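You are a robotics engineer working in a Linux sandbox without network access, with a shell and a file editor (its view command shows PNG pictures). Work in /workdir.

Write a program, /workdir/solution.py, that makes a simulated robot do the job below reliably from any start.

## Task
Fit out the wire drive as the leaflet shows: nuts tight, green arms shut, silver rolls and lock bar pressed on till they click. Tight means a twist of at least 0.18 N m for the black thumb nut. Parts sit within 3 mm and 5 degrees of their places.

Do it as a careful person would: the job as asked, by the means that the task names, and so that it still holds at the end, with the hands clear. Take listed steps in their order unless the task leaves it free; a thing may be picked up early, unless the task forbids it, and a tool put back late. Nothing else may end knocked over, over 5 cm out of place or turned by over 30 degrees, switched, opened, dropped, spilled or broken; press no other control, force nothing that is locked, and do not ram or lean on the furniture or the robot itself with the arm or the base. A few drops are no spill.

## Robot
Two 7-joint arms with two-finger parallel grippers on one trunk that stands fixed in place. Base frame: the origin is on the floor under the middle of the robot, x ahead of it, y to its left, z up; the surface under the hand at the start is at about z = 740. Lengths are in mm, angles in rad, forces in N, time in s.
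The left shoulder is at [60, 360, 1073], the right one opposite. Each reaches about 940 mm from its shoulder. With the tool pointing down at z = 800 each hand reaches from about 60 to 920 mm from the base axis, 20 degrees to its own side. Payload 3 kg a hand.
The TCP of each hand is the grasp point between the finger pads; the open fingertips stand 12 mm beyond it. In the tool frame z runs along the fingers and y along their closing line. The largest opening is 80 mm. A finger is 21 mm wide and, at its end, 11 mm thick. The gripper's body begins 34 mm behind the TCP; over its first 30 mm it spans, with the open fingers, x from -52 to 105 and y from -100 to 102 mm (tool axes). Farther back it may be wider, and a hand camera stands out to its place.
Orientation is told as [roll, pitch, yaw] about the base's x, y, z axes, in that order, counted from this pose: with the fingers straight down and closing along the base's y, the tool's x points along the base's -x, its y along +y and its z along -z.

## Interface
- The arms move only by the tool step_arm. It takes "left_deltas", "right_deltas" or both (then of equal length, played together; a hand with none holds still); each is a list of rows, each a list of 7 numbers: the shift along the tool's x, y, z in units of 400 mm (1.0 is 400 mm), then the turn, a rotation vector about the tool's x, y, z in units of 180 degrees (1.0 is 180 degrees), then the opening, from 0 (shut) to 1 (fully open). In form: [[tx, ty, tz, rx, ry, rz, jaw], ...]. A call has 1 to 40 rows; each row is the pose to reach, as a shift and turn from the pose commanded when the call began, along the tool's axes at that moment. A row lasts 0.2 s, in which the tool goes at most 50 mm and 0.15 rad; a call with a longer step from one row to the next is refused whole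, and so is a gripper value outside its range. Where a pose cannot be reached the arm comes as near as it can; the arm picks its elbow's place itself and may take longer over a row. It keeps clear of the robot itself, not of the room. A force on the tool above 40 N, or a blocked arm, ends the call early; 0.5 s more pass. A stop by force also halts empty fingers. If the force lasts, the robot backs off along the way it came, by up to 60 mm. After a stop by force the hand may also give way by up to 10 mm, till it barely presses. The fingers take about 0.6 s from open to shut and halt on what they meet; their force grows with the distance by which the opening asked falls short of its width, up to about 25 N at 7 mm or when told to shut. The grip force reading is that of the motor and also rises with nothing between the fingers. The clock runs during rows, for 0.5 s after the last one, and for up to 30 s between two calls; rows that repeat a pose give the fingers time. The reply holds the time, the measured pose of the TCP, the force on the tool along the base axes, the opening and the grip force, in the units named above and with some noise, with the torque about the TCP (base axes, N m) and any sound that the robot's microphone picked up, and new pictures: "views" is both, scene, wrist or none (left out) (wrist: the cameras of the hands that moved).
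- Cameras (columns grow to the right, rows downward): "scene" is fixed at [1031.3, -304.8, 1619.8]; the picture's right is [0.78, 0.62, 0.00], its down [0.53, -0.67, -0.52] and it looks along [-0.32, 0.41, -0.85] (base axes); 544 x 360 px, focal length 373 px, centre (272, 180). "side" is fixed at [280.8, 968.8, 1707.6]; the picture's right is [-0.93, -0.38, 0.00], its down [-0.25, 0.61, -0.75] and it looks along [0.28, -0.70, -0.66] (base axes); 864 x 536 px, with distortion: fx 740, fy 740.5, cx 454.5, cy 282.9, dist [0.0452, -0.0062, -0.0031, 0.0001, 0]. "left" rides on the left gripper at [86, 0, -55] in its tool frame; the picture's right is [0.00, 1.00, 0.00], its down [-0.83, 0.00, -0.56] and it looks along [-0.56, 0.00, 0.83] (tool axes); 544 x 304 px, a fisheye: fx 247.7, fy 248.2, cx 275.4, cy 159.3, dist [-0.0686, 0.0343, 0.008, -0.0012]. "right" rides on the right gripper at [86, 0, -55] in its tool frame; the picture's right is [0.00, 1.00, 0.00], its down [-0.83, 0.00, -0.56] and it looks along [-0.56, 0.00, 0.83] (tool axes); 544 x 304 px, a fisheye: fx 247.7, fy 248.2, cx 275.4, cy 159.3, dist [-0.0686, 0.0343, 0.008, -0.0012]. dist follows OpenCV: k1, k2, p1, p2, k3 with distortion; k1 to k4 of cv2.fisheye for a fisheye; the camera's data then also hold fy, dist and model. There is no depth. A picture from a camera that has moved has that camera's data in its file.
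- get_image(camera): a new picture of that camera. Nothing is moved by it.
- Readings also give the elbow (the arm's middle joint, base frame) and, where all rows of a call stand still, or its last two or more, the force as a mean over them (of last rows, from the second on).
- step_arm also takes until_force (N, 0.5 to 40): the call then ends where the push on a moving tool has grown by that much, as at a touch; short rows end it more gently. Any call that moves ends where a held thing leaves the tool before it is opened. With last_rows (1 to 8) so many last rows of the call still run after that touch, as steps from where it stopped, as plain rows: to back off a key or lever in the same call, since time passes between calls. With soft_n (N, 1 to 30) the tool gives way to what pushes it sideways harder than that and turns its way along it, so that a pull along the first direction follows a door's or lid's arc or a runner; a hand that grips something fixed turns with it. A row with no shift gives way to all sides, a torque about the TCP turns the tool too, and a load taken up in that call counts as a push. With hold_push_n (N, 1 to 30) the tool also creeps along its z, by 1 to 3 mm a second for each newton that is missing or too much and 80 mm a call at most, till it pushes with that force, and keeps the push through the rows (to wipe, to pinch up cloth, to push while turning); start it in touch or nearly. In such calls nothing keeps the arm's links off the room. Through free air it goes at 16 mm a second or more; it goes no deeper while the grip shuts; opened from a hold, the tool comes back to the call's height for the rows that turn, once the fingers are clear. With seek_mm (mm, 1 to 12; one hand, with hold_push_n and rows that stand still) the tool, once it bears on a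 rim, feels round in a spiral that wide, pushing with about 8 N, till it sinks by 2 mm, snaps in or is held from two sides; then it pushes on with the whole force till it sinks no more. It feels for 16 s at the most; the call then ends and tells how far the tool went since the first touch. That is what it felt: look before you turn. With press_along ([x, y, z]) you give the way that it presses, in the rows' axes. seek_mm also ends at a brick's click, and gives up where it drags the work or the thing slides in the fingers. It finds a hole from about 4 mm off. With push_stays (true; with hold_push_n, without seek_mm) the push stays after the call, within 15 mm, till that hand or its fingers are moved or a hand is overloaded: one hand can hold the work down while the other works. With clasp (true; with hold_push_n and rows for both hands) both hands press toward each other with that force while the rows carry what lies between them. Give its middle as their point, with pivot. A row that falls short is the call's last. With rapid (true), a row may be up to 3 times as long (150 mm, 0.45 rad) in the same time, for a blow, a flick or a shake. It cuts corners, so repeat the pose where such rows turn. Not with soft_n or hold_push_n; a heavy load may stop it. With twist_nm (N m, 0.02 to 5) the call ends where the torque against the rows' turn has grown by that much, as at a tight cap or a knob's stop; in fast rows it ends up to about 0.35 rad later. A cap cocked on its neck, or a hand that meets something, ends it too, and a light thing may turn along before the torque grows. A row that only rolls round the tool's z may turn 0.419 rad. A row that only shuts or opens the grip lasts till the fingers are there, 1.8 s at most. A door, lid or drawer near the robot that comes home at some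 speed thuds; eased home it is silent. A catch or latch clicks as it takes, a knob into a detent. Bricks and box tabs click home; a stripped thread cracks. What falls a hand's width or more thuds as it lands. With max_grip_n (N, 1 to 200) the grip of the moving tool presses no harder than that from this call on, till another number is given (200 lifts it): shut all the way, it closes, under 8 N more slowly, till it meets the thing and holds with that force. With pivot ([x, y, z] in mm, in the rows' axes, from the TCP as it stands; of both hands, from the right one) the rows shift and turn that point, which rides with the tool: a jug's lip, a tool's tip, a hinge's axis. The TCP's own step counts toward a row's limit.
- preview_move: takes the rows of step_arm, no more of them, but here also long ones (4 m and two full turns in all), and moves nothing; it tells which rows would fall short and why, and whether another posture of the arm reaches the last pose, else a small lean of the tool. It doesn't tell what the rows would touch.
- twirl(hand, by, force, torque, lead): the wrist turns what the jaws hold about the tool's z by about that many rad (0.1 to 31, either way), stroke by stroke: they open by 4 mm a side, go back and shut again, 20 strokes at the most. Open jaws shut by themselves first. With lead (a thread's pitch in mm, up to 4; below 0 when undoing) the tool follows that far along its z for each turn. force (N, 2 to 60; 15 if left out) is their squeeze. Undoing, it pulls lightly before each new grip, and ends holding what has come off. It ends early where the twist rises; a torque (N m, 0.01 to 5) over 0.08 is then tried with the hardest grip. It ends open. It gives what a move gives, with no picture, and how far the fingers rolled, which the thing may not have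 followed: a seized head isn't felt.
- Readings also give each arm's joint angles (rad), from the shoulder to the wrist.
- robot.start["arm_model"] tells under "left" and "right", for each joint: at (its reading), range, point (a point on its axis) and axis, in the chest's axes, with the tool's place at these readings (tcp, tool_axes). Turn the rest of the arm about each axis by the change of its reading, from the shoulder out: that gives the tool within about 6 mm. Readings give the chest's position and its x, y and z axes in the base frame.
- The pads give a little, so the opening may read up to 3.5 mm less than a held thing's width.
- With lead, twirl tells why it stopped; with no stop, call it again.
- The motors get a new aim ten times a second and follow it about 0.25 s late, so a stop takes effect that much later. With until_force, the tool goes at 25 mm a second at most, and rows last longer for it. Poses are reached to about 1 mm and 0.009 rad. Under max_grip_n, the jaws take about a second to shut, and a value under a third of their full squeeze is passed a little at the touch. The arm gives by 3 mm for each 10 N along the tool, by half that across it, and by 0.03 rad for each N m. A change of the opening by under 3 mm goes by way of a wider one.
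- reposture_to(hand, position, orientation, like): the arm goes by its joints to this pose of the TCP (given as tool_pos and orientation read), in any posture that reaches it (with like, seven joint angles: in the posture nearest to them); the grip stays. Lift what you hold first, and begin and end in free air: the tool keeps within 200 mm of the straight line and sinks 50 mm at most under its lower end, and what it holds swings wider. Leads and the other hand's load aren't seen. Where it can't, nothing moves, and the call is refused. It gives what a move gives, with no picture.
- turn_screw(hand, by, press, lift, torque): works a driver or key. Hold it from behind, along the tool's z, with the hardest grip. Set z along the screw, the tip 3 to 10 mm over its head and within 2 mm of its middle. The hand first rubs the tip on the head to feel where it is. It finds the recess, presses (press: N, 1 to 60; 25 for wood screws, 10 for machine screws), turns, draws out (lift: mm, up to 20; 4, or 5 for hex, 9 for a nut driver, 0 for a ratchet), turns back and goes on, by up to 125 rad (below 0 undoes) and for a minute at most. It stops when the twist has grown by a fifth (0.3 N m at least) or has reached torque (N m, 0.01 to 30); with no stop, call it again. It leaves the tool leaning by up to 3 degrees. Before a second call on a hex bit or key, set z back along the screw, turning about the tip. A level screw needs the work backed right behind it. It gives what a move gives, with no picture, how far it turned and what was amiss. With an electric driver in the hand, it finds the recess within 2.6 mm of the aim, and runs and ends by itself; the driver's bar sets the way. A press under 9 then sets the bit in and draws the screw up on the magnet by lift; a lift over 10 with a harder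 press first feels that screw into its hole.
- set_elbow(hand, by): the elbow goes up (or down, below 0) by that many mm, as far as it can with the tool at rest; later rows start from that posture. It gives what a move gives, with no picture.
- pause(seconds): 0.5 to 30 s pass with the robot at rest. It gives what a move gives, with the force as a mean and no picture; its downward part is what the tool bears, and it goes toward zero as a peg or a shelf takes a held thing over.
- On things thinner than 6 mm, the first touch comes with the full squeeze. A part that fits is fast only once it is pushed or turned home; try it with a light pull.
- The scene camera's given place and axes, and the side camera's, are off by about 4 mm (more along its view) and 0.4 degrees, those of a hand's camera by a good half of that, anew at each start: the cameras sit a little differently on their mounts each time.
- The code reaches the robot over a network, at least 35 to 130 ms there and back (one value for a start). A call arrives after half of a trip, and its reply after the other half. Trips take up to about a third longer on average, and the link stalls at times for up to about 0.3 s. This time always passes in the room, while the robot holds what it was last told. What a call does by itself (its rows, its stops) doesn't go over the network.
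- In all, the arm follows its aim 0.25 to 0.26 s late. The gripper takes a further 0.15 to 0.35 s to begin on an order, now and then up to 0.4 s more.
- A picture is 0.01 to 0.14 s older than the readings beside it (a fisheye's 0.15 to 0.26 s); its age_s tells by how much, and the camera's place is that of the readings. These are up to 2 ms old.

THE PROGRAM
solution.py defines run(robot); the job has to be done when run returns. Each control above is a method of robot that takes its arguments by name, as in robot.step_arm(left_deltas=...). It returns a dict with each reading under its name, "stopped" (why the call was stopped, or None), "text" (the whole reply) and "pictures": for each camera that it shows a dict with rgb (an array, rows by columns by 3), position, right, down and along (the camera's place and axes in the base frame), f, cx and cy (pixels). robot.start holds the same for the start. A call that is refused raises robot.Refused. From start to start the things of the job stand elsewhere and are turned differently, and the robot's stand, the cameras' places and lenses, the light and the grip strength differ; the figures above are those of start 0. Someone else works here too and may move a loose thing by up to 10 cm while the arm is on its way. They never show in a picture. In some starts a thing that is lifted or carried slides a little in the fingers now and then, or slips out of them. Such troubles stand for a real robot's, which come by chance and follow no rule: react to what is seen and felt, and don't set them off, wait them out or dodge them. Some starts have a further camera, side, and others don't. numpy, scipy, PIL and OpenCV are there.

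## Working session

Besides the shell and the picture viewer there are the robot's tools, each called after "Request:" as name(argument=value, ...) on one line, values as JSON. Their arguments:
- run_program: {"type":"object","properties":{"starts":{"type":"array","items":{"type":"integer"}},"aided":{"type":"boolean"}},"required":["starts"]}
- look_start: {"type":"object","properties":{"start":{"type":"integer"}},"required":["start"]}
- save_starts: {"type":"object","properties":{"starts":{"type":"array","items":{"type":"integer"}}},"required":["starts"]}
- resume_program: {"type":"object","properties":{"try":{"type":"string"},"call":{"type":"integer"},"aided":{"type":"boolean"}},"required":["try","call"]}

Start 0 reads:
time_s: 0.0
left_tool_pos: [523.1, 293.9, 1090.5]
left_orientation: [0.0, 0.0, 0.0]
left_wrist_force: [0.1, -0.2, -0.7]
left_ft_torque: [-0.02, -0.01, 0.0]
left_opening: 80.0
left_gripper_force: 0.0
left_joint angles: [0.054, -0.255, 0.082, 2.299, 0.023, 1.096, 0.124]
left_elbow: [59.5, 354.1, 1397.1]
right_tool_pos: [617.5, -213.2, 1080.4]
right_orientation: [0.0, 0.0, 0.0]
right_wrist_force: [0.9, 0.5, -0.8]
right_ft_torque: [-0.01, -0.01, 0.0]
right_opening: 80.0
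right_gripper_force: 0.1
right_joint angles: [0.169, 0.08, 0.089, 1.946, -0.009, 1.117, 0.264]
right_elbow: [164.1, -334.9, 1381.6]
chest position: [-0.1, -0.0, 1073.0]
chest axes: [[1.0, 0.0, 0.0], [0.0, 1.0, 0.0], [0.0, 0.0, 1.0]]
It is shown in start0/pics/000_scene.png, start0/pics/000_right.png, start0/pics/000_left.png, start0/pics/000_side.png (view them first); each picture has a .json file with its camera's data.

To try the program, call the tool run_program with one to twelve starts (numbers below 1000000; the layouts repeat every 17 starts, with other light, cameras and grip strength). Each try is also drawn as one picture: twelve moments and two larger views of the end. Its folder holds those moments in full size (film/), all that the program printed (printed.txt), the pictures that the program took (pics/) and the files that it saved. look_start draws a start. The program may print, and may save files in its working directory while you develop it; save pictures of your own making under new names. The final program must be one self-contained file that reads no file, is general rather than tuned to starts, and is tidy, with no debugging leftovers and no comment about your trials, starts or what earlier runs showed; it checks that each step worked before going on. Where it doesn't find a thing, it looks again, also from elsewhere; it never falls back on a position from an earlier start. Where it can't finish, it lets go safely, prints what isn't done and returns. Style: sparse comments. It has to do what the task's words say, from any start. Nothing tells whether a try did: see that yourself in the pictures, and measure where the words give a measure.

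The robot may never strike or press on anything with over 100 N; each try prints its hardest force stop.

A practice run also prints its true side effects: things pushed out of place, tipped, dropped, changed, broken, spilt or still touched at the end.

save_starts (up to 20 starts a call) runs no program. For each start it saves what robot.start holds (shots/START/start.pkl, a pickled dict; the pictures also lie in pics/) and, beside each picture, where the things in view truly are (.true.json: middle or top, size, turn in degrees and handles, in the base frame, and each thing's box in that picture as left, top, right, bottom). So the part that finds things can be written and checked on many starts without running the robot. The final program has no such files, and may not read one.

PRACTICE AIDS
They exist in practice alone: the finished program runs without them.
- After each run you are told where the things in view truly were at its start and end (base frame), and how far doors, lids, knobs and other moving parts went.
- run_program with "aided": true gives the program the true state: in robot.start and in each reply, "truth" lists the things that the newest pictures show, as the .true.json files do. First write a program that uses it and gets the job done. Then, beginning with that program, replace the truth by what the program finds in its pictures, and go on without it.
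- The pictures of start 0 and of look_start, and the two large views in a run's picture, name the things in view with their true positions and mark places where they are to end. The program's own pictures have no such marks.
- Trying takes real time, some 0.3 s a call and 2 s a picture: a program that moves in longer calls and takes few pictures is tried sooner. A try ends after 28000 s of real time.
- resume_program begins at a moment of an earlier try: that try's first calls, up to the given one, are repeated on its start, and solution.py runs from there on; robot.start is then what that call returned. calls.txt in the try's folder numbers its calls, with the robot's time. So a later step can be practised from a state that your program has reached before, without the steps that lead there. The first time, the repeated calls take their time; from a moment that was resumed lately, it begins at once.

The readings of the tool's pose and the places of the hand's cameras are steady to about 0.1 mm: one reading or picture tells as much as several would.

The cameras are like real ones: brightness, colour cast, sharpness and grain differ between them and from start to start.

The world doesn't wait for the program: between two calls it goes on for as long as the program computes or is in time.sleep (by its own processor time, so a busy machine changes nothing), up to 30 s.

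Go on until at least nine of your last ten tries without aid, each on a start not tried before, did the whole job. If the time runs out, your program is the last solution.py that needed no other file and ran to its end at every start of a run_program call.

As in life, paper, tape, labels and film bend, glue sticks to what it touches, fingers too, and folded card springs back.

```bash
cd /workdir && ls -laR . | head -50 && cat start0/pics/*.json
```

```text
.:
total 16
drwxr-xr-x  4 agent agent 4096 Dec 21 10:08 .
drwxr-xr-x 22 root  root  4096 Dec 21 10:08 ..
drwxr-xr-x  2 agent agent 4096 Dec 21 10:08 pics
drwxr-xr-x  3 agent agent 4096 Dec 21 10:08 start0

./pics:
total 8
drwxr-xr-x 2 agent agent 4096 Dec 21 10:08 .
drwxr-xr-x 4 agent agent 4096 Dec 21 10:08 ..

./start0:
total 12
drwxr-xr-x 3 agent agent 4096 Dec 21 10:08 .
drwxr-xr-x 4 agent agent 4096 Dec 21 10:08 ..
drwxr-xr-x 2 agent agent 4096 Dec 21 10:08 pics

./start0/pics:
total 1372
drwxr-xr-x 2 agent agent   4096 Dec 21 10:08 .
drwxr-xr-x 3 agent agent   4096 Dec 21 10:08 ..
-rw-r--r-- 1 agent agent    270 Jan  1  1970 000_left.json
-rw-r--r-- 1 agent agent 227936 Jan  1  1970 000_left.png
-rw-r--r-- 1 agent agent    271 Jan  1  1970 000_right.json
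-rw-r--r-- 1 agent agent 224189 Jan  1  1970 000_right.png
-rw-r--r-- 1 agent agent    197 Jan  1  1970 000_scene.json
-rw-r--r-- 1 agent agent 330532 Jan  1  1970 000_scene.png
-rw-r--r-- 1 agent agent    276 Jan  1  1970 000_side.json
-rw-r--r-- 1 agent agent 590385 Jan  1  1970 000_side.png
{"position": [437.3, 292.9, 1144.3], "right": [0.0016, 1.0, 0.0009], "down": [0.8268, -0.0019, 0.5626], "along": [0.5626, -0.0002, -0.8268], "f": 247.7, "cx": 275.4, "cy": 159.3, "fy": 248.2, "dist": [-0.0686, 0.0343, 0.008, -0.0012], "model": "fisheye", "age_s": 0.181}{"position": [531.0, -213.1, 1135.4], "right": [0.0016, 1.0, 0.0007], "down": [0.8267, -0.0017, 0.5627], "along": [0.5627, -0.0003, -0.8267], "f": 247.7, "cx": 275.4, "cy": 159.3, "fy": 248.2, "dist": [-0.0686, 0.0343, 0.008, -0.0012], "model": "fisheye", "age_s": 0.218}{"position": [1031.3, -304.8, 1619.8], "right": [0.7848, 0.6198, 0.0], "down": [0.5289, -0.6697, -0.5213], "along": [-0.3231, 0.4091, -0.8534], "f": 373.4, "cx": 272.0, "cy": 180.0, "age_s": 0.106}{"position": [280.8, 968.8, 1707.6], "right": [-0.9255, -0.3787, 0.0], "down": [-0.2495, 0.6097, -0.7523], "along": [0.2849, -0.6963, -0.6588], "f": 740.0, "cx": 454.5, "cy": 282.9, "fy": 740.5, "dist": [0.0452, -0.0062, -0.0031, 0.0001, 0], "model": "radial", "age_s": 0.112}
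```

View /workdir/start0/pics/000_scene.png

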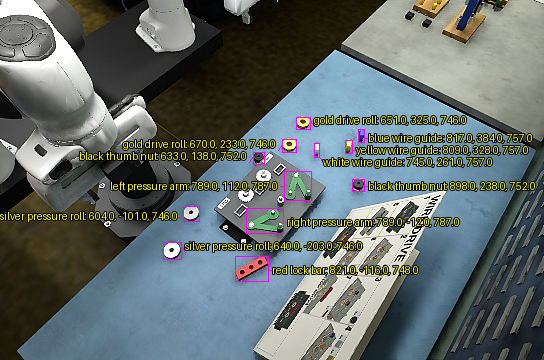

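View /workdir/start0/pics/000_right.png

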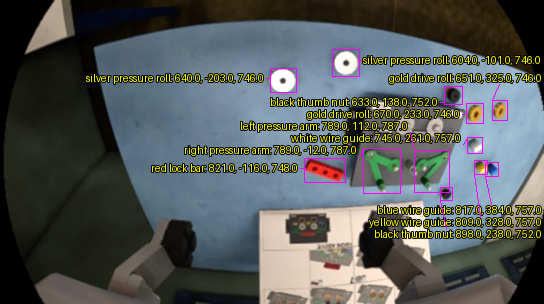

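View /workdir/start0/pics/000_left.png

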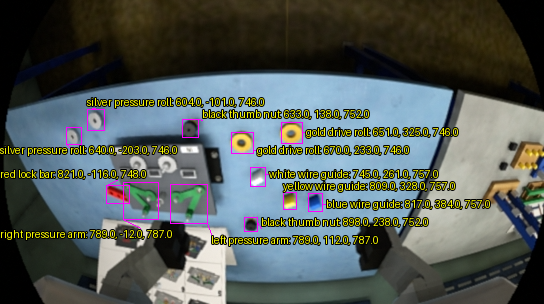

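View /workdir/start0/pics/000_side.png

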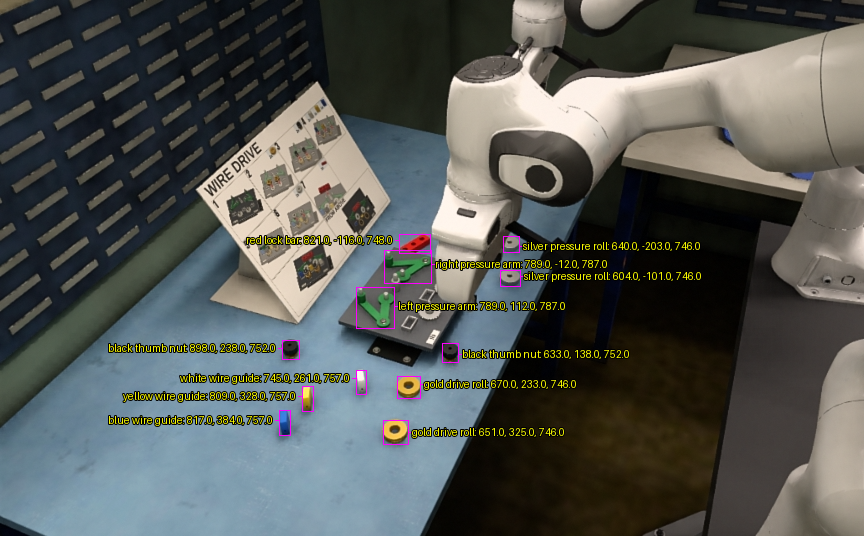

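Request:
save_starts(starts=[0,1,2,3,4,5,6,7,8,9,10,11,12,13,14,15,16])

```text
shots/0: start.pkl, pics/000_scene.true.json, pics/000_right.true.json, pics/000_left.true.json, pics/000_side.true.json
shots/1: start.pkl, pics/000_scene.true.json, pics/000_right.true.json, pics/000_left.true.json, pics/000_side.true.json
shots/2: start.pkl, pics/000_scene.true.json, pics/000_right.true.json, pics/000_left.true.json, pics/000_side.true.json
shots/3: start.pkl, pics/000_scene.true.json, pics/000_right.true.json, pics/000_left.true.json, pics/000_side.true.json
shots/4: start.pkl, pics/000_scene.true.json, pics/000_right.true.json, pics/000_left.true.json, pics/000_side.true.json
shots/5: start.pkl, pics/000_scene.true.json, pics/000_right.true.json, pics/000_left.true.json, pics/000_side.true.json
shots/6: start.pkl, pics/000_scene.true.json, pics/000_right.true.json, pics/000_left.true.json, pics/000_side.true.json
shots/7: start.pkl, pics/000_scene.true.json, pics/000_right.true.json, pics/000_left.true.json, pics/000_side.true.json
shots/8: start.pkl, pics/000_scene.true.json, pics/000_right.true.json, pics/000_left.true.json, pics/000_side.true.json
shots/9: start.pkl, pics/000_scene.true.json, pics/000_right.true.json, pics/000_left.true.json, pics/000_side.true.json
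shots/10: start.pkl, pics/000_scene.true.json, pics/000_right.true.json, pics/000_left.true.json, pics/000_side.true.json
shots/11: start.pkl, pics/000_scene.true.json, pics/000_right.true.json, pics/000_left.true.json, pics/000_side.true.json
shots/12: start.pkl, pics/000_scene.true.json, pics/000_right.true.json, pics/000_left.true.json, pics/000_side.true.json
shots/13: start.pkl, pics/000_scene.true.json, pics/000_right.true.json, pics/000_left.true.json, pics/000_side.true.json
shots/14: start.pkl, pics/000_scene.true.json, pics/000_right.true.json, pics/000_left.true.json, pics/000_side.true.json
shots/15: start.pkl, pics/000_scene.true.json, pics/000_right.true.json, pics/000_left.true.json, pics/000_side.true.json
shots/16: start.pkl, pics/000_scene.true.json, pics/000_right.true.json, pics/000_left.true.json, pics/000_side.true.json
```

```bash
cd /workdir && nproc && free -g && python3 -c "import cv2, numpy, scipy, PIL, sys; print(sys.version, cv2.__version__, numpy.__version__, scipy.__version__)"; pip list 2>/dev/null | head -50
```

```text
2
               total        used        free      shared  buff/cache   available
Mem:               3           0           3           0           0           3
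Swap:              0           0           0
3.13.15 (main, Aug  5 2026, 12:25:43) [GCC 15.3.0] 4.12.0 2.3.5 1.16.1
```

```bash
cd /workdir && ls shots/0 shots/0/pics; cat shots/0/pics/000_scene.true.json; echo; python3 -c "
import pickle
d=pickle.load(open('shots/0/start.pkl','rb'))
for k,v in d.items():
    if k=='pictures':
        for c,p in v.items(): print(c,{a:(b if a!='rgb' else b.shape) for a,b in p.items()})
    else: print(k,v)
"
```

```text
shots/0:
pics
start.pkl

shots/0/pics:
000_left.json
000_left.png
000_left.true.json
000_right.json
000_right.png
000_right.true.json
000_scene.json
000_scene.png
000_scene.true.json
000_side.json
000_side.png
000_side.true.json
{"time_s": 0.0, "things": [{"name": "gold drive roll", "centre": [670.0, 233.0, 746.0], "size": [40.0, 40.0, 12.0], "yaw": -106.0, "tilt": 0, "foot_top_z": [740.0, 752.0], "box": [282, 139, 296, 152]}, {"name": "gold drive roll", "centre": [651.0, 325.0, 746.0], "size": [40.0, 40.0, 12.0], "yaw": -126.0, "tilt": 0, "foot_top_z": [740.0, 752.0], "box": [296, 117, 310, 129]}, {"name": "blue wire guide", "centre": [817.0, 384.0, 757.0], "size": [24.0, 12.0, 34.0], "yaw": -59.0, "tilt": 0, "foot_top_z": [740.0, 774.0], "box": [358, 129, 364, 142]}, {"name": "yellow wire guide", "centre": [809.0, 328.0, 757.0], "size": [24.0, 12.0, 34.0], "yaw": -64.0, "tilt": 0, "foot_top_z": [740.0, 774.0], "box": [345, 140, 352, 153]}, {"name": "white wire guide", "centre": [745.0, 261.0, 757.0], "size": [24.0, 12.0, 34.0], "yaw": -56.0, "tilt": 0, "foot_top_z": [740.0, 774.0], "box": [314, 143, 319, 157]}, {"name": "black thumb nut", "centre": [633.0, 138.0, 752.0], "size": [28.0, 28.0, 24.0], "yaw": -82.0, "tilt": 0, "foot_top_z": [740.0, 764.0], "box": [253, 152, 264, 164]}, {"name": "silver pressure roll", "centre":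 [604.0, -101.0, 746.0], "size": [40.0, 40.0, 12.0], "yaw": -110.0, "tilt": 0, "foot_top_z": [740.0, 752.0], "box": [183, 206, 199, 221]}, {"name": "black thumb nut", "centre": [898.0, 238.0, 752.0], "size": [28.0, 28.0, 24.0], "yaw": -95.0, "tilt": 0, "foot_top_z": [740.0, 764.0], "box": [352, 179, 364, 191]}, {"name": "silver pressure roll", "centre": [640.0, -203.0, 746.0], "size": [40.0, 40.0, 12.0], "yaw": -99.0, "tilt": 0, "foot_top_z": [740.0, 752.0], "box": [163, 242, 181, 259]}, {"name": "red lock bar", "centre": [821.0, -116.0, 748.0], "size": [78.0, 22.0, 16.0], "yaw": -112.0, "tilt": 0, "foot_top_z": [740.0, 756.0], "box": [235, 256, 268, 281]}, {"name": "right pressure arm", "centre": [789.0, -12.0, 787.0], "handles": [[822.0, -7.0, 798.0]], "moves": "turns", "axis": [0.0, 0.0, -1.0], "pivot": [760.0, -42.0, 784.0], "now": 45.0, "shut_open": [0.0, 45.0], "box": [246, 208, 283, 233]}, {"name": "left pressure arm", "centre": [789.0, 112.0, 787.0], "handles": [[822.0, 107.0, 798.0]], "moves": "turns", "axis": [0.0, 0.0, 1.0], "pivot": [760.0, 142.0, 784.0], "now": 45.0, "shut_open": [0.0, 45.0], "box": [284, 171, 311, 200]}]}
stopped None
text time_s: 0.0
left_tool_pos: [523.1, 293.9, 1090.5]
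left_orientation: [0.0, 0.0, 0.0]
left_wrist_force: [0.1, -0.2, -0.7]
left_ft_torque: [-0.02, -0.01, 0.0]
left_opening: 80.0
left_gripper_force: 0.0
left_joint angles: [0.054, -0.255, 0.082, 2.299, 0.023, 1.096, 0.124]
left_elbow: [59.5, 354.1, 1397.1]
right_tool_pos: [617.5, -213.2, 1080.4]
right_orientation: [0.0, 0.0, 0.0]
right_wrist_force: [0.9, 0.5, -0.8]
right_ft_torque: [-0.01, -0.01, 0.0]
right_opening: 80.0
right_gripper_force: 0.1
right_joint angles: [0.169, 0.08, 0.089, 1.946, -0.009, 1.117, 0.264]
right_elbow: [164.1, -334.9, 1381.6]
chest position: [-0.1, -0.0, 1073.0]
chest axes: [[1.0, 0.0, 0.0], [0.0, 1.0, 0.0], [0.0, 0.0, 1.0]]
time_s 0.0
left_tool_pos [523.1, 293.9, 1090.5]
left_orientation [0.0, 0.0, 0.0]
left_wrist_force [0.1, -0.2, -0.7]
left_ft_torque [-0.02, -0.01, 0.0]
left_opening 80.0
left_gripper_force 0.0
left_joint angles [0.054, -0.255, 0.082, 2.299, 0.023, 1.096, 0.124]
left_elbow [59.5, 354.1, 1397.1]
right_tool_pos [617.5, -213.2, 1080.4]
right_orientation [0.0, 0.0, 0.0]
right_wrist_force [0.9, 0.5, -0.8]
right_ft_torque [-0.01, -0.01, 0.0]
right_opening 80.0
right_gripper_force 0.1
right_joint angles [0.169, 0.08, 0.089, 1.946, -0.009, 1.117, 0.264]
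right_elbow [164.1, -334.9, 1381.6]
chest position [-0.1, -0.0, 1073.0]
chest axes [[1.0, 0.0, 0.0], [0.0, 1.0, 0.0], [0.0, 0.0, 1.0]]
scene {'position': array([1031.3, -304.8, 1619.8]), 'right': array([0.7848, 0.6198, 0.    ]), 'down': array([ 0.5289, -0.6697, -0.5213]), 'along': array([-0.3231,  0.4091, -0.8534]), 'f': 373.4, 'cx': 272.0, 'cy': 180.0, 'age_s': 0.106, 'rgb': (360, 544, 3)}
right {'position': array([ 531. , -213.1, 1135.4]), 'right': array([1.6e-03, 1.0e+00, 7.0e-04]), 'down': array([ 0.8267, -0.0017,  0.5627]), 'along': array([ 5.627e-01, -3.000e-04, -8.267e-01]), 'f': 247.7, 'cx': 275.4, 'cy': 159.3, 'fy': 248.2, 'dist': array([-0.0686,  0.0343,  0.008 , -0.0012]), 'model': 'fisheye', 'age_s': 0.218, 'rgb': (304, 544, 3)}
left {'position': array([ 437.3,  292.9, 1144.3]), 'right': array([1.6e-03, 1.0e+00, 9.0e-04]), 'down': array([ 0.8268, -0.0019,  0.5626]), 'along': array([ 5.626e-01, -2.000e-04, -8.268e-01]), 'f': 247.7, 'cx': 275.4, 'cy': 159.3, 'fy': 248.2, 'dist': array([-0.0686,  0.0343,  0.008 , -0.0012]), 'model': 'fisheye', 'age_s': 0.181, 'rgb': (304, 544, 3)}
side {'position': array([ 280.8,  968.8, 1707.6]), 'right': array([-0.9255, -0.3787,  0.    ]), 'down': array([-0.2495,  0.6097, -0.7523]), 'along': array([ 0.2849, -0.6963, -0.6588]), 'f': 740.0, 'cx': 454.5, 'cy': 282.9, 'fy': 740.5, 'dist': array([ 0.0452, -0.0062, -0.0031,  0.0001,  0.    ]), 'model': 'radial', 'age_s': 0.112, 'rgb': (536, 864, 3)}
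arm_model {'left': {'at': [0.05445, -0.25482, 0.08203, 2.2993, 0.02339, 1.09642, 0.12322], 'range': [[-2.86234, 2.86234], [-1.72788, 1.72788], [-2.86234, 2.86234], [0.10472, 3.03687], [-2.86234, 2.86234], [-0.57596, 3.12414], [-3.64774, 2.07694]], 'point': [[60.0, 360.0, 0.0], [60.0, 360.0, 0.0], [-19.5, 364.3, 305.8], [59.6, 353.3, 326.5], [435.7, 304.7, 224.5], [435.7, 304.7, 224.5], [523.1, 293.9, 117.5]], 'axis': [[0.0, 0.0, -1.0], [0.0545, 0.9985, 0.0], [0.2517, -0.0137, -0.9677], [0.1335, 0.9908, 0.0207], [-0.8828, 0.1094, 0.4568], [0.123, 0.9924, -0.0001], [-0.0001, 0.0001, 1.0]], 'slides': [False, False, False, False, False, False, False], 'tcp': [523.1, 293.9, 17.5], 'tool_axes': [[-1.0, 0.0, -0.0001], [0.0, 1.0, -0.0001], [0.0001, -0.0001, -1.0]]}, 'right': {'at': [0.17, 0.07976, 0.08971, 1.94517, -0.00803, 1.11701, 0.26285], 'range': [[-2.86234, 2.86234], [-1.72788, 1.72788], [-2.86234, 2.86234], [0.10472, 3.03687], [-2.86234, 2.86234], [-0.57596, 3.12414], [-3.64774, 2.07694]], 'point': [[60.0, -360.0, 0.0], [60.0, -360.0, 0.0], [84.8, -355.7, 315.0], [164.3, -334.6, 308.5], [532.6, -236.2, 214.3], [532.6, -236.2, 214.3], [617.6, -213.3, 107.3]], 'axis': [[0.0, 0.0, 1.0], [-0.1691, 0.9856, 0.0], [0.0784, 0.0135, 0.9968], [-0.2565, 0.9665, 0.0071], [0.8679, 0.2336, -0.4383], [-0.2599, 0.9657, 0.0], [0.0, 0.0, -1.0]], 'slides': [False, False, False, False, False, False, False], 'tcp': [617.6, -213.3, 7.3], 'tool_axes': [[-1.0, 0.0, 0.0], [0.0, 1.0, 0.0], [0.0, 0.0, -1.0]]}}
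```

```bash
cd /workdir && mkdir -p v && python3 -c "
import pickle,numpy as np,cv2
for cam in ['scene','left','right']:
  ims=[]
  for s in range(17):
    d=pickle.load(open(f'shots/{s}/start.pkl','rb'))
    im=d['pictures'][cam]['rgb'].copy()
    cv2.putText(im,str(s),(5,20),0,0.7,(255,255,0),2)
    ims.append(im)
  ims.append(ims[0]*0)
  for k in range(2):
    sub=ims[k*9:k*9+9]
    g=np.vstack([np.hstack(sub[i*3:i*3+3]) for i in range(3)])
    cv2.imwrite(f'v/{cam}{k}.png',g[...,::-1])
"
```

```text
(no output)
```

View /workdir/v/scene0.png

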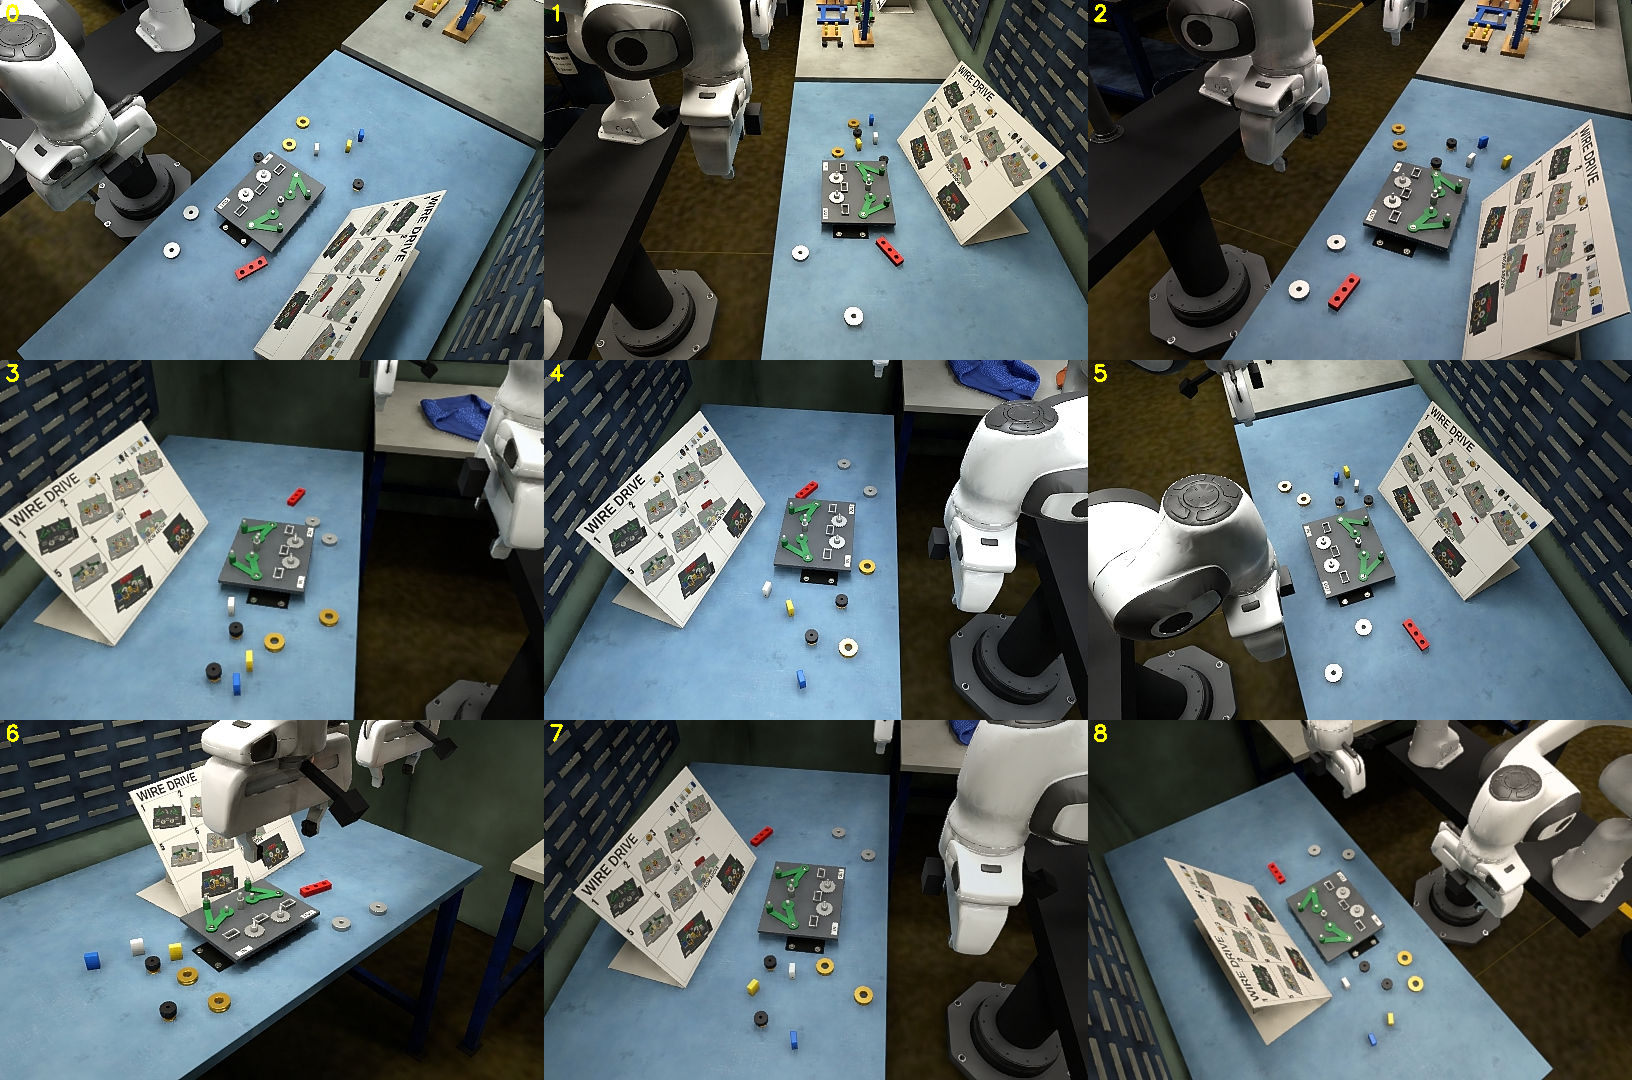

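View /workdir/v/scene1.png

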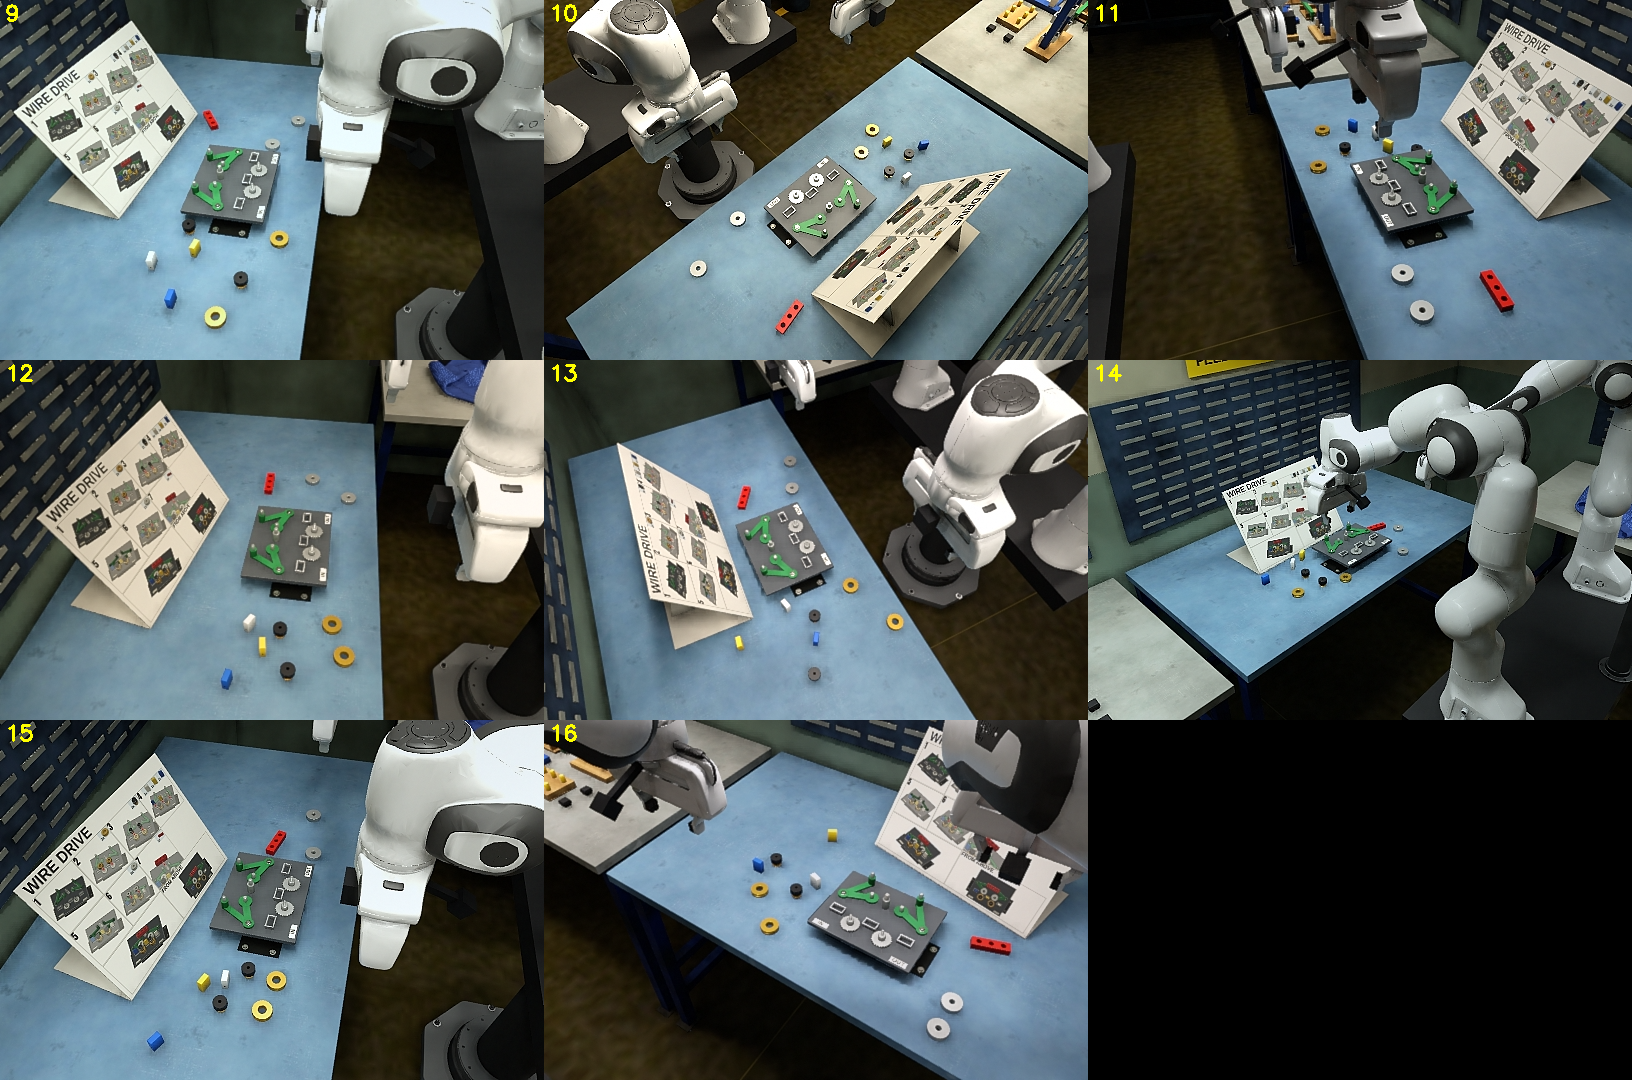

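```bash
cd /workdir && python3 -c "
import pickle,json,glob
for s in range(17):
    d=pickle.load(open(f'shots/{s}/start.pkl','rb'))
    T={}
    for f in sorted(glob.glob(f'shots/{s}/pics/*.true.json')):
        for t in json.load(open(f))['things']:
            T[(t['name'],tuple(t['centre']))]=t
    print('==',s,list(d['pictures']),d['left_tool_pos'],d['right_tool_pos'],d['chest position'],d['left_orientation'])
    o=[]
    for k in sorted(T):
        t=T[k]
        n=''.join(w[0] for w in t['name'].split())
        if 'pivot' in t: o.append(f\"{n} piv{[int(x) for x in t['pivot']]} h{[int(x) for x in t['handles'][0]]} {t['now']}\")
        else: o.append(f\"{n}{[int(x) for x in t['centre']]}\"+(f\"y{int(t['yaw'])}\" if n.endswith('g') or n=='rlb' else ''))
    print(' '.join(o).replace(', ',','))
"
```

```text
== 0 ['scene', 'right', 'left', 'side'] [523.1, 293.9, 1090.5] [617.5, -213.2, 1080.4] [-0.1, -0.0, 1073.0] [0.0, 0.0, 0.0]
btn[633,138,752] btn[898,238,752] bwg[817,384,757]y-59 gdr[651,325,746] gdr[670,233,746] lpa piv[760,142,784] h[822,107,798] 45.0 rlb[821,-116,748]y-112 rpa piv[760,-42,784] h[822,-7,798] 45.0 spr[604,-101,746] spr[640,-203,746] wwg[745,261,757]y-56 ywg[809,328,757]y-64
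== 1 ['scene', 'right', 'left', 'side'] [513.4, 260.8, 1107.1] [508.0, -175.0, 1105.2] [-0.1, -0.1, 1073.0] [0.0, 0.0, 0.0]
btn[770,326,752] btn[841,194,752] bwg[821,396,757]y-90 gdr[704,237,746] gdr[761,390,746] lpa piv[760,142,784] h[822,107,798] 45.0 rlb[820,-126,748]y-56 spr[606,-136,746] spr[726,-290,746] wwg[825,296,757]y-88 ywg[769,263,757]y-75
== 2 ['scene', 'right', 'left', 'side'] [591.6, 343.6, 1031.2] [575.4, -161.9, 1025.9] [0.1, -0.2, 1073.1] [0.0, 0.0, 0.0]
btn[743,222,752] btn[760,322,752] bwg[839,357,757]y-126 gdr[600,343,746] gdr[628,269,746] lpa piv[760,142,784] h[822,107,798] 45.0 rlb[681,-217,748]y-100 rpa piv[760,-42,784] h[822,-7,798] 45.0 spr[599,-247,746] spr[616,-114,746] wwg[824,265,757]y-106 ywg[911,292,757]y-117
== 3 ['scene', 'right', 'left', 'side'] [413.0, 309.8, 1093.9] [544.1, -182.3, 1069.3] [0.1, 0.0, 1073.0] [0.0, 0.0, 0.0]
btn[774,269,752] btn[790,369,752] bwg[743,387,757]y-75 gdr[598,196,746] gdr[696,278,746] rlb[725,-235,748]y-108 rpa piv[760,-42,784] h[822,-7,798] 45.0 spr[617,-60,746] spr[666,-125,746] wwg[798,214,757]y-79 ywg[732,337,757]y-76
== 4 ['scene', 'right', 'left', 'side'] [494.7, 332.6, 1023.4] [629.1, -251.4, 1079.9] [0.1, -0.0, 1073.1] [0.0, 0.0, 0.0]
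btn[671,236,752] btn[729,332,752] bwg[738,427,757]y-66 gdr[616,126,746] gdr[649,345,746] lpa piv[760,142,784] h[822,107,798] 45.0 rlb[797,-130,748]y-123 rpa piv[760,-42,784] h[822,-7,798] 45.0 spr[615,-148,746] spr[698,-265,746] wwg[845,225,757]y-101 ywg[785,269,757]y-66
== 5 ['scene', 'right', 'left', 'side'] [599.6, 300.3, 1083.0] [547.1, -159.5, 1057.4] [0.1, 0.1, 1073.0] [0.0, 0.0, 0.0]
btn[782,223,752] btn[864,200,752] bwg[800,310,757]y-121 gdr[643,338,746] gdr[685,271,746] lpa piv[760,142,784] h[822,107,798] 45.0 rlb[834,-212,748]y-77 rpa piv[760,-42,784] h[822,-7,798] 45.0 spr[622,-231,746] spr[722,-154,746] wwg[848,261,757]y-114 ywg[837,324,757]y-86
== 6 ['scene', 'right', 'left', 'side'] [476.0, 225.2, 1115.6] [600.5, -185.7, 1063.3] [0.0, 0.1, 1072.9] [0.0, 0.0, 0.0]
btn[656,316,752] btn[777,271,752] bwg[861,351,757]y-120 gdr[619,236,746] gdr[713,237,746] lpa piv[760,142,784] h[822,107,798] 45.0 rlb[755,-162,748]y-103 rpa piv[760,-42,784] h[822,-7,798] 45.0 spr[604,-204,746] spr[623,-98,746] wwg[839,267,757]y-115 ywg[776,220,757]y-117
== 7 ['scene', 'right', 'left', 'side'] [492.8, 333.8, 1106.1] [600.7, -185.3, 1080.4] [-0.2, -0.0, 1073.0] [0.0, 0.0, 0.0]
btn[792,364,752] btn[799,230,752] bwg[719,400,757]y-76 gdr[589,282,746] gdr[678,222,746] rlb[907,-193,748]y-118 rpa piv[760,-42,784] h[822,-7,798] 45.0 spr[597,-152,746] spr[687,-237,746] wwg[747,248,757]y-83 ywg[822,298,757]y-117
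== 8 ['scene', 'right', 'left', 'side'] [552.8, 277.0, 1020.6] [624.7, -107.6, 1069.1] [0.2, 0.1, 1073.0] [0.0, 0.0, 0.0]
btn[744,294,752] btn[764,222,752] bwg[853,382,757]y-101 gdr[659,261,746] gdr[680,333,746] l[980,33,873] lpa piv[760,142,784] h[822,107,798] 45.0 rlb[814,-181,748]y-90 rpa piv[760,-42,784] h[822,-7,798] 45.0 spr[589,-116,746] spr[671,-192,746] wwg[830,233,757]y-93 ywg[790,369,757]y-123
== 9 ['scene', 'right', 'left', 'side'] [510.8, 290.0, 1050.3] [588.9, -170.5, 1012.6] [-0.1, 0.2, 1072.8] [0.0, 0.0, 0.0]
btn[674,295,752] btn[817,185,752] bwg[794,360,757]y-90 gdr[617,179,746] gdr[703,376,746] lpa piv[760,142,784] h[822,107,798] 45.0 rlb[883,-206,748]y-56 rpa piv[760,-42,784] h[822,-7,798] 45.0 spr[633,-246,746] spr[688,-129,746] wwg[861,286,757]y-85 ywg[784,241,757]y-100
== 10 ['scene', 'right', 'left', 'side'] [554.8, 378.7, 1020.0] [579.4, -127.8, 1052.3] [0.0, 0.1, 1073.0] [0.0, 0.0, 0.0]
btn[803,263,752] btn[803,347,752] bwg[813,400,757]y-121 gdr[670,341,746] gdr[703,258,746] lpa piv[760,142,784] h[822,107,798] 45.0 rlb[898,-193,748]y-80 rpa piv[760,-42,784] h[822,-7,798] 45.0 spr[622,-128,746] spr[661,-279,746] wwg[849,279,757]y-96 ywg[734,332,757]y-98
== 11 ['scene', 'right', 'left', 'side'] [524.9, 267.1, 1010.0] [594.7, -126.2, 1079.4] [0.0, -0.1, 1072.8] [0.0, 0.0, 0.0]
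btn[674,265,752] btn[837,198,752] bwg[724,355,757]y-56 gdr[594,221,746] gdr[646,376,746] lpa piv[760,142,784] h[822,107,798] 45.0 rlb[790,-231,748]y-93 rpa piv[760,-42,784] h[822,-7,798] 45.0 spr[651,-229,746] spr[652,-146,746] wwg[768,301,757]y-88 ywg[775,234,757]y-57
== 12 ['scene', 'right', 'left', 'side'] [495.9, 302.7, 1069.7] [566.7, -151.9, 1070.8] [0.0, -0.2, 1073.1] [0.0, 0.0, 0.0]
btn[714,356,752] btn[739,271,752] bwg[820,389,757]y-98 gdr[612,307,746] gdr[638,239,746] lpa piv[760,142,784] h[822,107,798] 45.0 rlb[832,-196,748]y-88 rpa piv[760,-42,784] h[822,-7,798] 45.0 spr[615,-164,746] spr[716,-233,746] wwg[801,267,757]y-117 ywg[767,315,757]y-80
== 13 ['scene', 'right', 'left', 'side'] [542.7, 313.0, 1066.5] [612.3, -167.7, 1057.4] [-0.0, 0.1, 1073.0] [0.0, 0.0, 0.0]
btn[753,255,752] btn[812,377,752] bwg[775,308,757]y-124 gdr[583,350,746] gdr[634,219,746] lpa piv[760,142,784] h[822,107,798] 45.0 rlb[782,-169,748]y-123 rpa piv[760,-42,784] h[822,-7,798] 45.0 spr[601,-245,746] spr[639,-141,746] wwg[806,202,757]y-76 ywg[939,241,757]y-98
== 14 ['scene', 'right', 'left', 'side'] [579.4, 274.9, 1051.2] [525.7, -128.4, 1031.3] [-0.0, -0.0, 1073.1] [0.0, 0.0, 0.0]
btn[683,260,752] btn[760,267,752] bwg[827,383,757]y-90 gdr[649,187,746] gdr[705,348,746] lpa piv[760,142,784] h[822,107,798] 45.0 rlb[793,-132,748]y-106 rpa piv[760,-42,784] h[822,-7,798] 45.0 spr[608,-69,746] spr[727,-188,746] wwg[828,263,757]y-51 ywg[847,204,757]y-62
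== 15 ['scene', 'right', 'left', 'side'] [525.7, 295.2, 1058.1] [661.4, -148.8, 1068.9] [0.1, -0.0, 1073.2] [0.0, 0.0, 0.0]
btn[736,234,752] btn[770,318,752] bwg[860,417,757]y-118 gdr[677,241,746] gdr[689,310,746] lpa piv[760,142,784] h[822,107,798] 45.0 rlb[767,-148,748]y-102 rpa piv[760,-42,784] h[822,-7,798] 45.0 spr[668,-131,746] spr[693,-275,746] wwg[774,267,757]y-83 ywg[814,284,757]y-109
== 16 ['scene', 'right', 'left', 'side'] [492.5, 286.7, 1094.2] [650.4, -172.0, 1103.9] [0.0, -0.1, 1073.1] [0.0, 0.0, 0.0]
btn[735,250,752] btn[794,351,752] bwg[750,371,757]y-90 gdr[622,239,746] gdr[695,325,746] lpa piv[760,142,784] h[822,107,798] 45.0 rlb[831,-168,748]y-71 rpa piv[760,-42,784] h[822,-7,798] 45.0 spr[598,-155,746] spr[662,-154,746] wwg[781,228,757]y-109 ywg[944,286,757]y-59
```

```bash
cd /workdir && cat shots/8/pics/*.true.json | python3 -c "
import sys,re
s=sys.stdin.read()
for m in re.finditer(r'\{\"name\": \"leaf[^}]*\}',s): print(m.group(0))
"
cat > cam.py <<'E'
import numpy as np, cv2
def project(c,P):
    P=np.asarray(P,float)
    d=P-np.asarray(c['position'])
    x,y,z=d@np.asarray(c['right']),d@np.asarray(c['down']),d@np.asarray(c['along'])
    fx=c['f'];fy=c.get('fy',fx)
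    if c.get('model')=='fisheye':
        r=np.hypot(x,y)+1e-9; th=np.arctan2(r,z); k=c['dist']; t2=th*th
        td=th*(1+t2*(k[0]+t2*(k[1]+t2*(k[2]+t2*k[3]))))
        a,b=x/r*td,y/r*td
    else:
        a,b=x/z,y/z
        if 'dist' in c:
            k1,k2,p1,p2,k3=c['dist']; r2=a*a+b*b; g=1+r2*(k1+r2*(k2+r2*k3))
            a,b=a*g+2*p1*a*b+p2*(r2+2*a*a), b*g+p1*(r2+2*b*b)+2*p2*a*b
    return np.stack([fx*a+c['cx'],fy*b+c['cy']],-1)
def ray(c,uv):
    uv=np.asarray(uv,float).reshape(-1,1,2)
    K=np.array([[c['f'],0,c['cx']],[0,c.get('fy',c['f']),c['cy']],[0,0,1]])
    if c.get('model')=='fisheye': n=cv2.fisheye.undistortPoints(uv,K,np.asarray(c['dist'],float))
    else: n=cv2.undistortPoints(uv,K,np.asarray(c.get('dist',[0]*5),float))
    n=n.reshape(-1,2)
    d=n[:,:1]*np.asarray(c['right'])+n[:,1:]*np.asarray(c['down'])+np.asarray(c['along'])
    return d/np.linalg.norm(d,axis=1,keepdims=True)
def tri(obs):
    A=np.zeros((3,3));b=np.zeros(3)
    for c,uv in obs:
        d=ray(c,uv)[0];M=np.eye(3)-np.outer(d,d);A+=M;b+=M@np.asarray(c['position'])
    return np.linalg.solve(A,b)
def onz(c,uv,z):
    d=ray(c,uv);p=np.asarray(c['position'])
    return p+d*((z-p[2])/d[:,2])[:,None]
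E
python3 -c "
import pickle
from cam import *
p=pickle.load(open('shots/0/start.pkl','rb'))['pictures']
print(tri([(p['scene'],(445,191)),(p['side'],(197,192))]))
print(onz(p['side'],[(298,321),(390,207),(210,299)],740))
print(onz(p['scene'],[(255,352),(348,208)],740))
"
```

```text
{"name": "leaflet", "centre": [980.0, 33.0, 873.0], "size": [420.0, 193.0, 265.0], "yaw": -87.0, "tilt": 0, "foot_top_z": [740.0, 1005.0], "box": [83, 213, 266, 323]}
{"name": "leaflet", "centre": [980.0, 33.0, 873.0], "size": [420.0, 193.0, 265.0], "yaw": -87.0, "tilt": 0, "foot_top_z": [740.0, 1005.0], "box": [235, 184, 442, 321]}
{"name": "leaflet", "centre": [980.0, 33.0, 873.0], "size": [420.0, 193.0, 265.0], "yaw": -87.0, "tilt": 0, "foot_top_z": [740.0, 1005.0], "box": [76, 137, 245, 325]}
{"name": "leaflet", "centre": [980.0, 33.0, 873.0], "size": [420.0, 193.0, 265.0], "yaw": -87.0, "tilt": 0, "foot_top_z": [740.0, 1005.0], "box": [319, 134, 470, 330]}
[1070.43828776  174.80093155 1003.14092127]
[[ 929.20626012  157.39821152  740.        ]
 [ 930.99334623 -238.04710214  740.        ]
 [1117.26189805  168.8115218   740.        ]]
[[ 938.6141579  -246.55304528  740.        ]
 [ 909.35374316  173.33572778  740.        ]]
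```

```bash
cd /workdir && cat > lib0.py <<'E'
import numpy as np, cv2, pickle
from scipy.spatial.transform import Rotation as Rot
R0=np.diag([-1.,1,-1])
def ori(r,p,y): return Rot.from_euler('xyz',[r,p,y]).as_matrix()@R0
class Hand:
    def __init__(s,robot,name):
        s.r=robot;s.n=name;s.last=robot.start
        s.p=np.array(robot.start[name+'_tool_pos'],float);s.R=ori(*robot.start[name+'_orientation']);s.jaw=robot.start[name+'_opening']/80
    def sync(s):
        s.p=np.array(s.last[s.n+'_tool_pos'],float);s.R=ori(*s.last[s.n+'_orientation'])
    def go(s,p=None,R=None,jaw=None,step=40,hold=0,**kw):
        p=s.p if p is None else np.array(p,float);R=s.R if R is None else R
        jaw=s.jaw if jaw is None else jaw
        d=s.R.T@(p-s.p);w=Rot.from_matrix(s.R.T@R).as_rotvec()
        n=max(1,int(np.ceil(max(np.linalg.norm(d)/step,np.linalg.norm(w)/0.13))))
        rows=[[*(d*k/n/400),*(w*k/n/np.pi),jaw] for k in range(1,n+1)]
        rows+= [rows[-1]]*hold
        s.last=s.r.step_arm(**{s.n+'_deltas':[[float(x) for x in r] for r in rows]},**kw)
        s.p,s.R,s.jaw=p,R,jaw
        if s.last['stopped']: s.sync()
        return s.last
    def pic(s,name):
        o=s.r.get_image(camera=s.n)
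        pickle.dump(o,open(name+'.pkl','wb'))
        return o
E
cat lib0.py > solution.py; cat >> solution.py <<'E'
def run(robot):
    L=Hand(robot,'left');Rr=Hand(robot,'right')
    Rr.go([450,-450,1080])
    R=ori(0,-0.42,0)
    off=R@np.array([86,0,-55.]);al=R@np.array([-0.56,0,0.83])
    k=0
    for t in [0.78,0.48,0.2]:
        for y in ([110,10,-90,-190] if t!=0.48 else [-190,-90,10,110]):
            c=np.array([930+140*t,y,740+263*t])
            o=L.go(c-al*150-off,R,hold=2)
            print(o['text'] if k==0 else (o['left_tool_pos'],L.p,o['stopped']))
            o=L.pic(f'leaf{k}');k+=1
    print(o.keys())
    L.go([650,50,950],ori(0,0,0))
    for k,(p,yaw) in enumerate([([700,50,900],0),([680,50,850],0),([700,110,850],0),([700,-10,850],0),([760,50,860],0),([640,280,830],0),([760,280,830],0),([600,-150,830],0),([780,-130,830],0)]):
        o=L.go(p,ori(0,0,yaw),hold=2)
        L.pic(f'drv{k}')
E
```

```text
(no output)
```

Request:
run_program(starts=[0], aided=true)

```text
start 0: the program ran to its end; ended at 43 s after 44 calls; force stops 0; side effects: none; picture: runs/002_start0/film.png
truly, at the start (base frame, mm): gold drive roll middle [670.0, 233.0, 746.0], turned -106.0 degrees; gold drive roll middle [651.0, 325.0, 746.0], turned -126.0 degrees; blue wire guide middle [817.0, 384.0, 757.0], turned -59.0 degrees; yellow wire guide middle [809.0, 328.0, 757.0], turned -64.0 degrees; white wire guide middle [745.0, 261.0, 757.0], turned -56.0 degrees; black thumb nut middle [633.0, 138.0, 752.0], turned -82.0 degrees; silver pressure roll middle [604.0, -101.0, 746.0], turned -110.0 degrees; black thumb nut middle [898.0, 238.0, 752.0], turned -95.0 degrees; silver pressure roll middle [640.0, -203.0, 746.0], turned -99.0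 degrees; red lock bar middle [821.0, -116.0, 748.0], turned -112.0 degrees; right pressure arm middle [789.0, -12.0, 787.0], turned to 45.0 degrees (shut 0.0, open 45.0); left pressure arm middle [789.0, 112.0, 787.0], turned to 45.0 degrees (shut 0.0, open 45.0)
truly, at the end (base frame, mm): gold drive roll middle [670.0, 233.0, 746.0], turned -106.0 degrees; gold drive roll middle [651.0, 325.0, 746.0], turned -126.0 degrees; blue wire guide middle [817.0, 384.0, 757.0], turned -59.0 degrees; yellow wire guide middle [809.0, 328.0, 757.0], turned -64.0 degrees; white wire guide middle [745.0, 261.0, 757.0], turned -56.0 degrees; black thumb nut middle [633.0, 138.0, 752.0], turned -82.0 degrees; silver pressure roll middle [604.0, -101.0, 746.0], turned -110.0 degrees; black thumb nut middle [898.0, 238.0, 752.0], turned -95.0 degrees; silver pressure roll middle [640.0, -203.0, 746.0], turned -99.0 degrees; red lock bar middle [821.0, -116.0, 748.0], turned -112.0 degrees; left pressure arm middle [789.0, 112.0, 787.0], turned to 45.0 degrees (shut 0.0, open 45.0); right pressure arm middle [789.0, -12.0, 787.0], turned to 45.0 degrees (shut 0.0, open 45.0)
truly, parts that move: right pressure arm turns from 0 (shut) to 45 (open) degrees: 45 at the start, 45 to 45 on the way, 45 at the end; left pressure arm turns from 0 (shut) to 45 (open) degrees: 45 at the start, 45 to 45 on the way, 45 at the end
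time_s: 5.7
left_tool_pos: [888.6, 155.2, 1028.8]
left_orientation: [0.0, -0.312, 0.0]
left_wrist_force: [-0.2, 0.1, -0.2]
left_ft_torque: [0.01, 0.01, 0.0]
left_opening: 80.0
left_gripper_force: 0.0
left_joint angles: [0.237, 1.154, 0.079, 0.44, -0.159, 1.25, 0.288]
left_elbow: [372.3, 278.5, 1125.0]
left hand out of reach, approached as far as the arm can: row 11 (row 11: the arm is stretched; short by 24.0 mm and 0.017 rad)
right_tool_pos: [447.7, -448.7, 1079.1]
right_orientation: [0.0, 0.0, 0.0]
right_wrist_force: [0.1, 0.2, 0.0]
right_ft_torque: [0.0, -0.01, 0.02]
right_opening: 80.0
right_gripper_force: 0.1
right_joint angles: [-0.045, -0.473, -0.164, 2.522, -0.084, 1.089, -0.154]
right_elbow: [-12.1, -370.4, 1391.4]
left joints allow a turn about the tool's z of: [4.014, -1.745]
chest position: [-0.1, -0.0, 1073.0]
chest axes: [[1.0, 0.0, 0.0], [0.0, 1.0, 0.0], [0.0, 0.0, 1.0]]
([885.8, 144.3, 1027.5], array([1012.68682639,   10.        , 1009.41520226]), None)
([884.9, 139.7, 1028.1], array([1012.68682639,  -90.        , 1009.41520226]), None)
([884.3, 135.8, 1028.6], array([1012.68682639, -190.        , 1009.41520226]), None)
([833.3, 136.1, 954.4], array([ 970.68682639, -190.        ,  930.51520226]), None)
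([833.8, 238.3, 954.2], array([970.68682639, -90.        , 930.51520226]), None)
([833.5, 336.6, 953.4], array([970.68682639,  10.        , 930.51520226]), None)
([833.9, 437.5, 952.3], array([970.68682639, 110.        , 930.51520226]), None)
([787.5, 437.7, 885.7], array([931.48682639, 110.        , 856.87520226]), None)
([786.8, 337.6, 887.1], array([931.48682639,  10.        , 856.87520226]), None)
([787.8, 236.4, 887.4], array([931.48682639, -90.        , 856.87520226]), None)
([787.3, 136.9, 886.7], array([ 931.48682639, -190.        ,  856.87520226]), None)
dict_keys(['stopped', 'text', 'taken', 'truth', 'pictures'])
```

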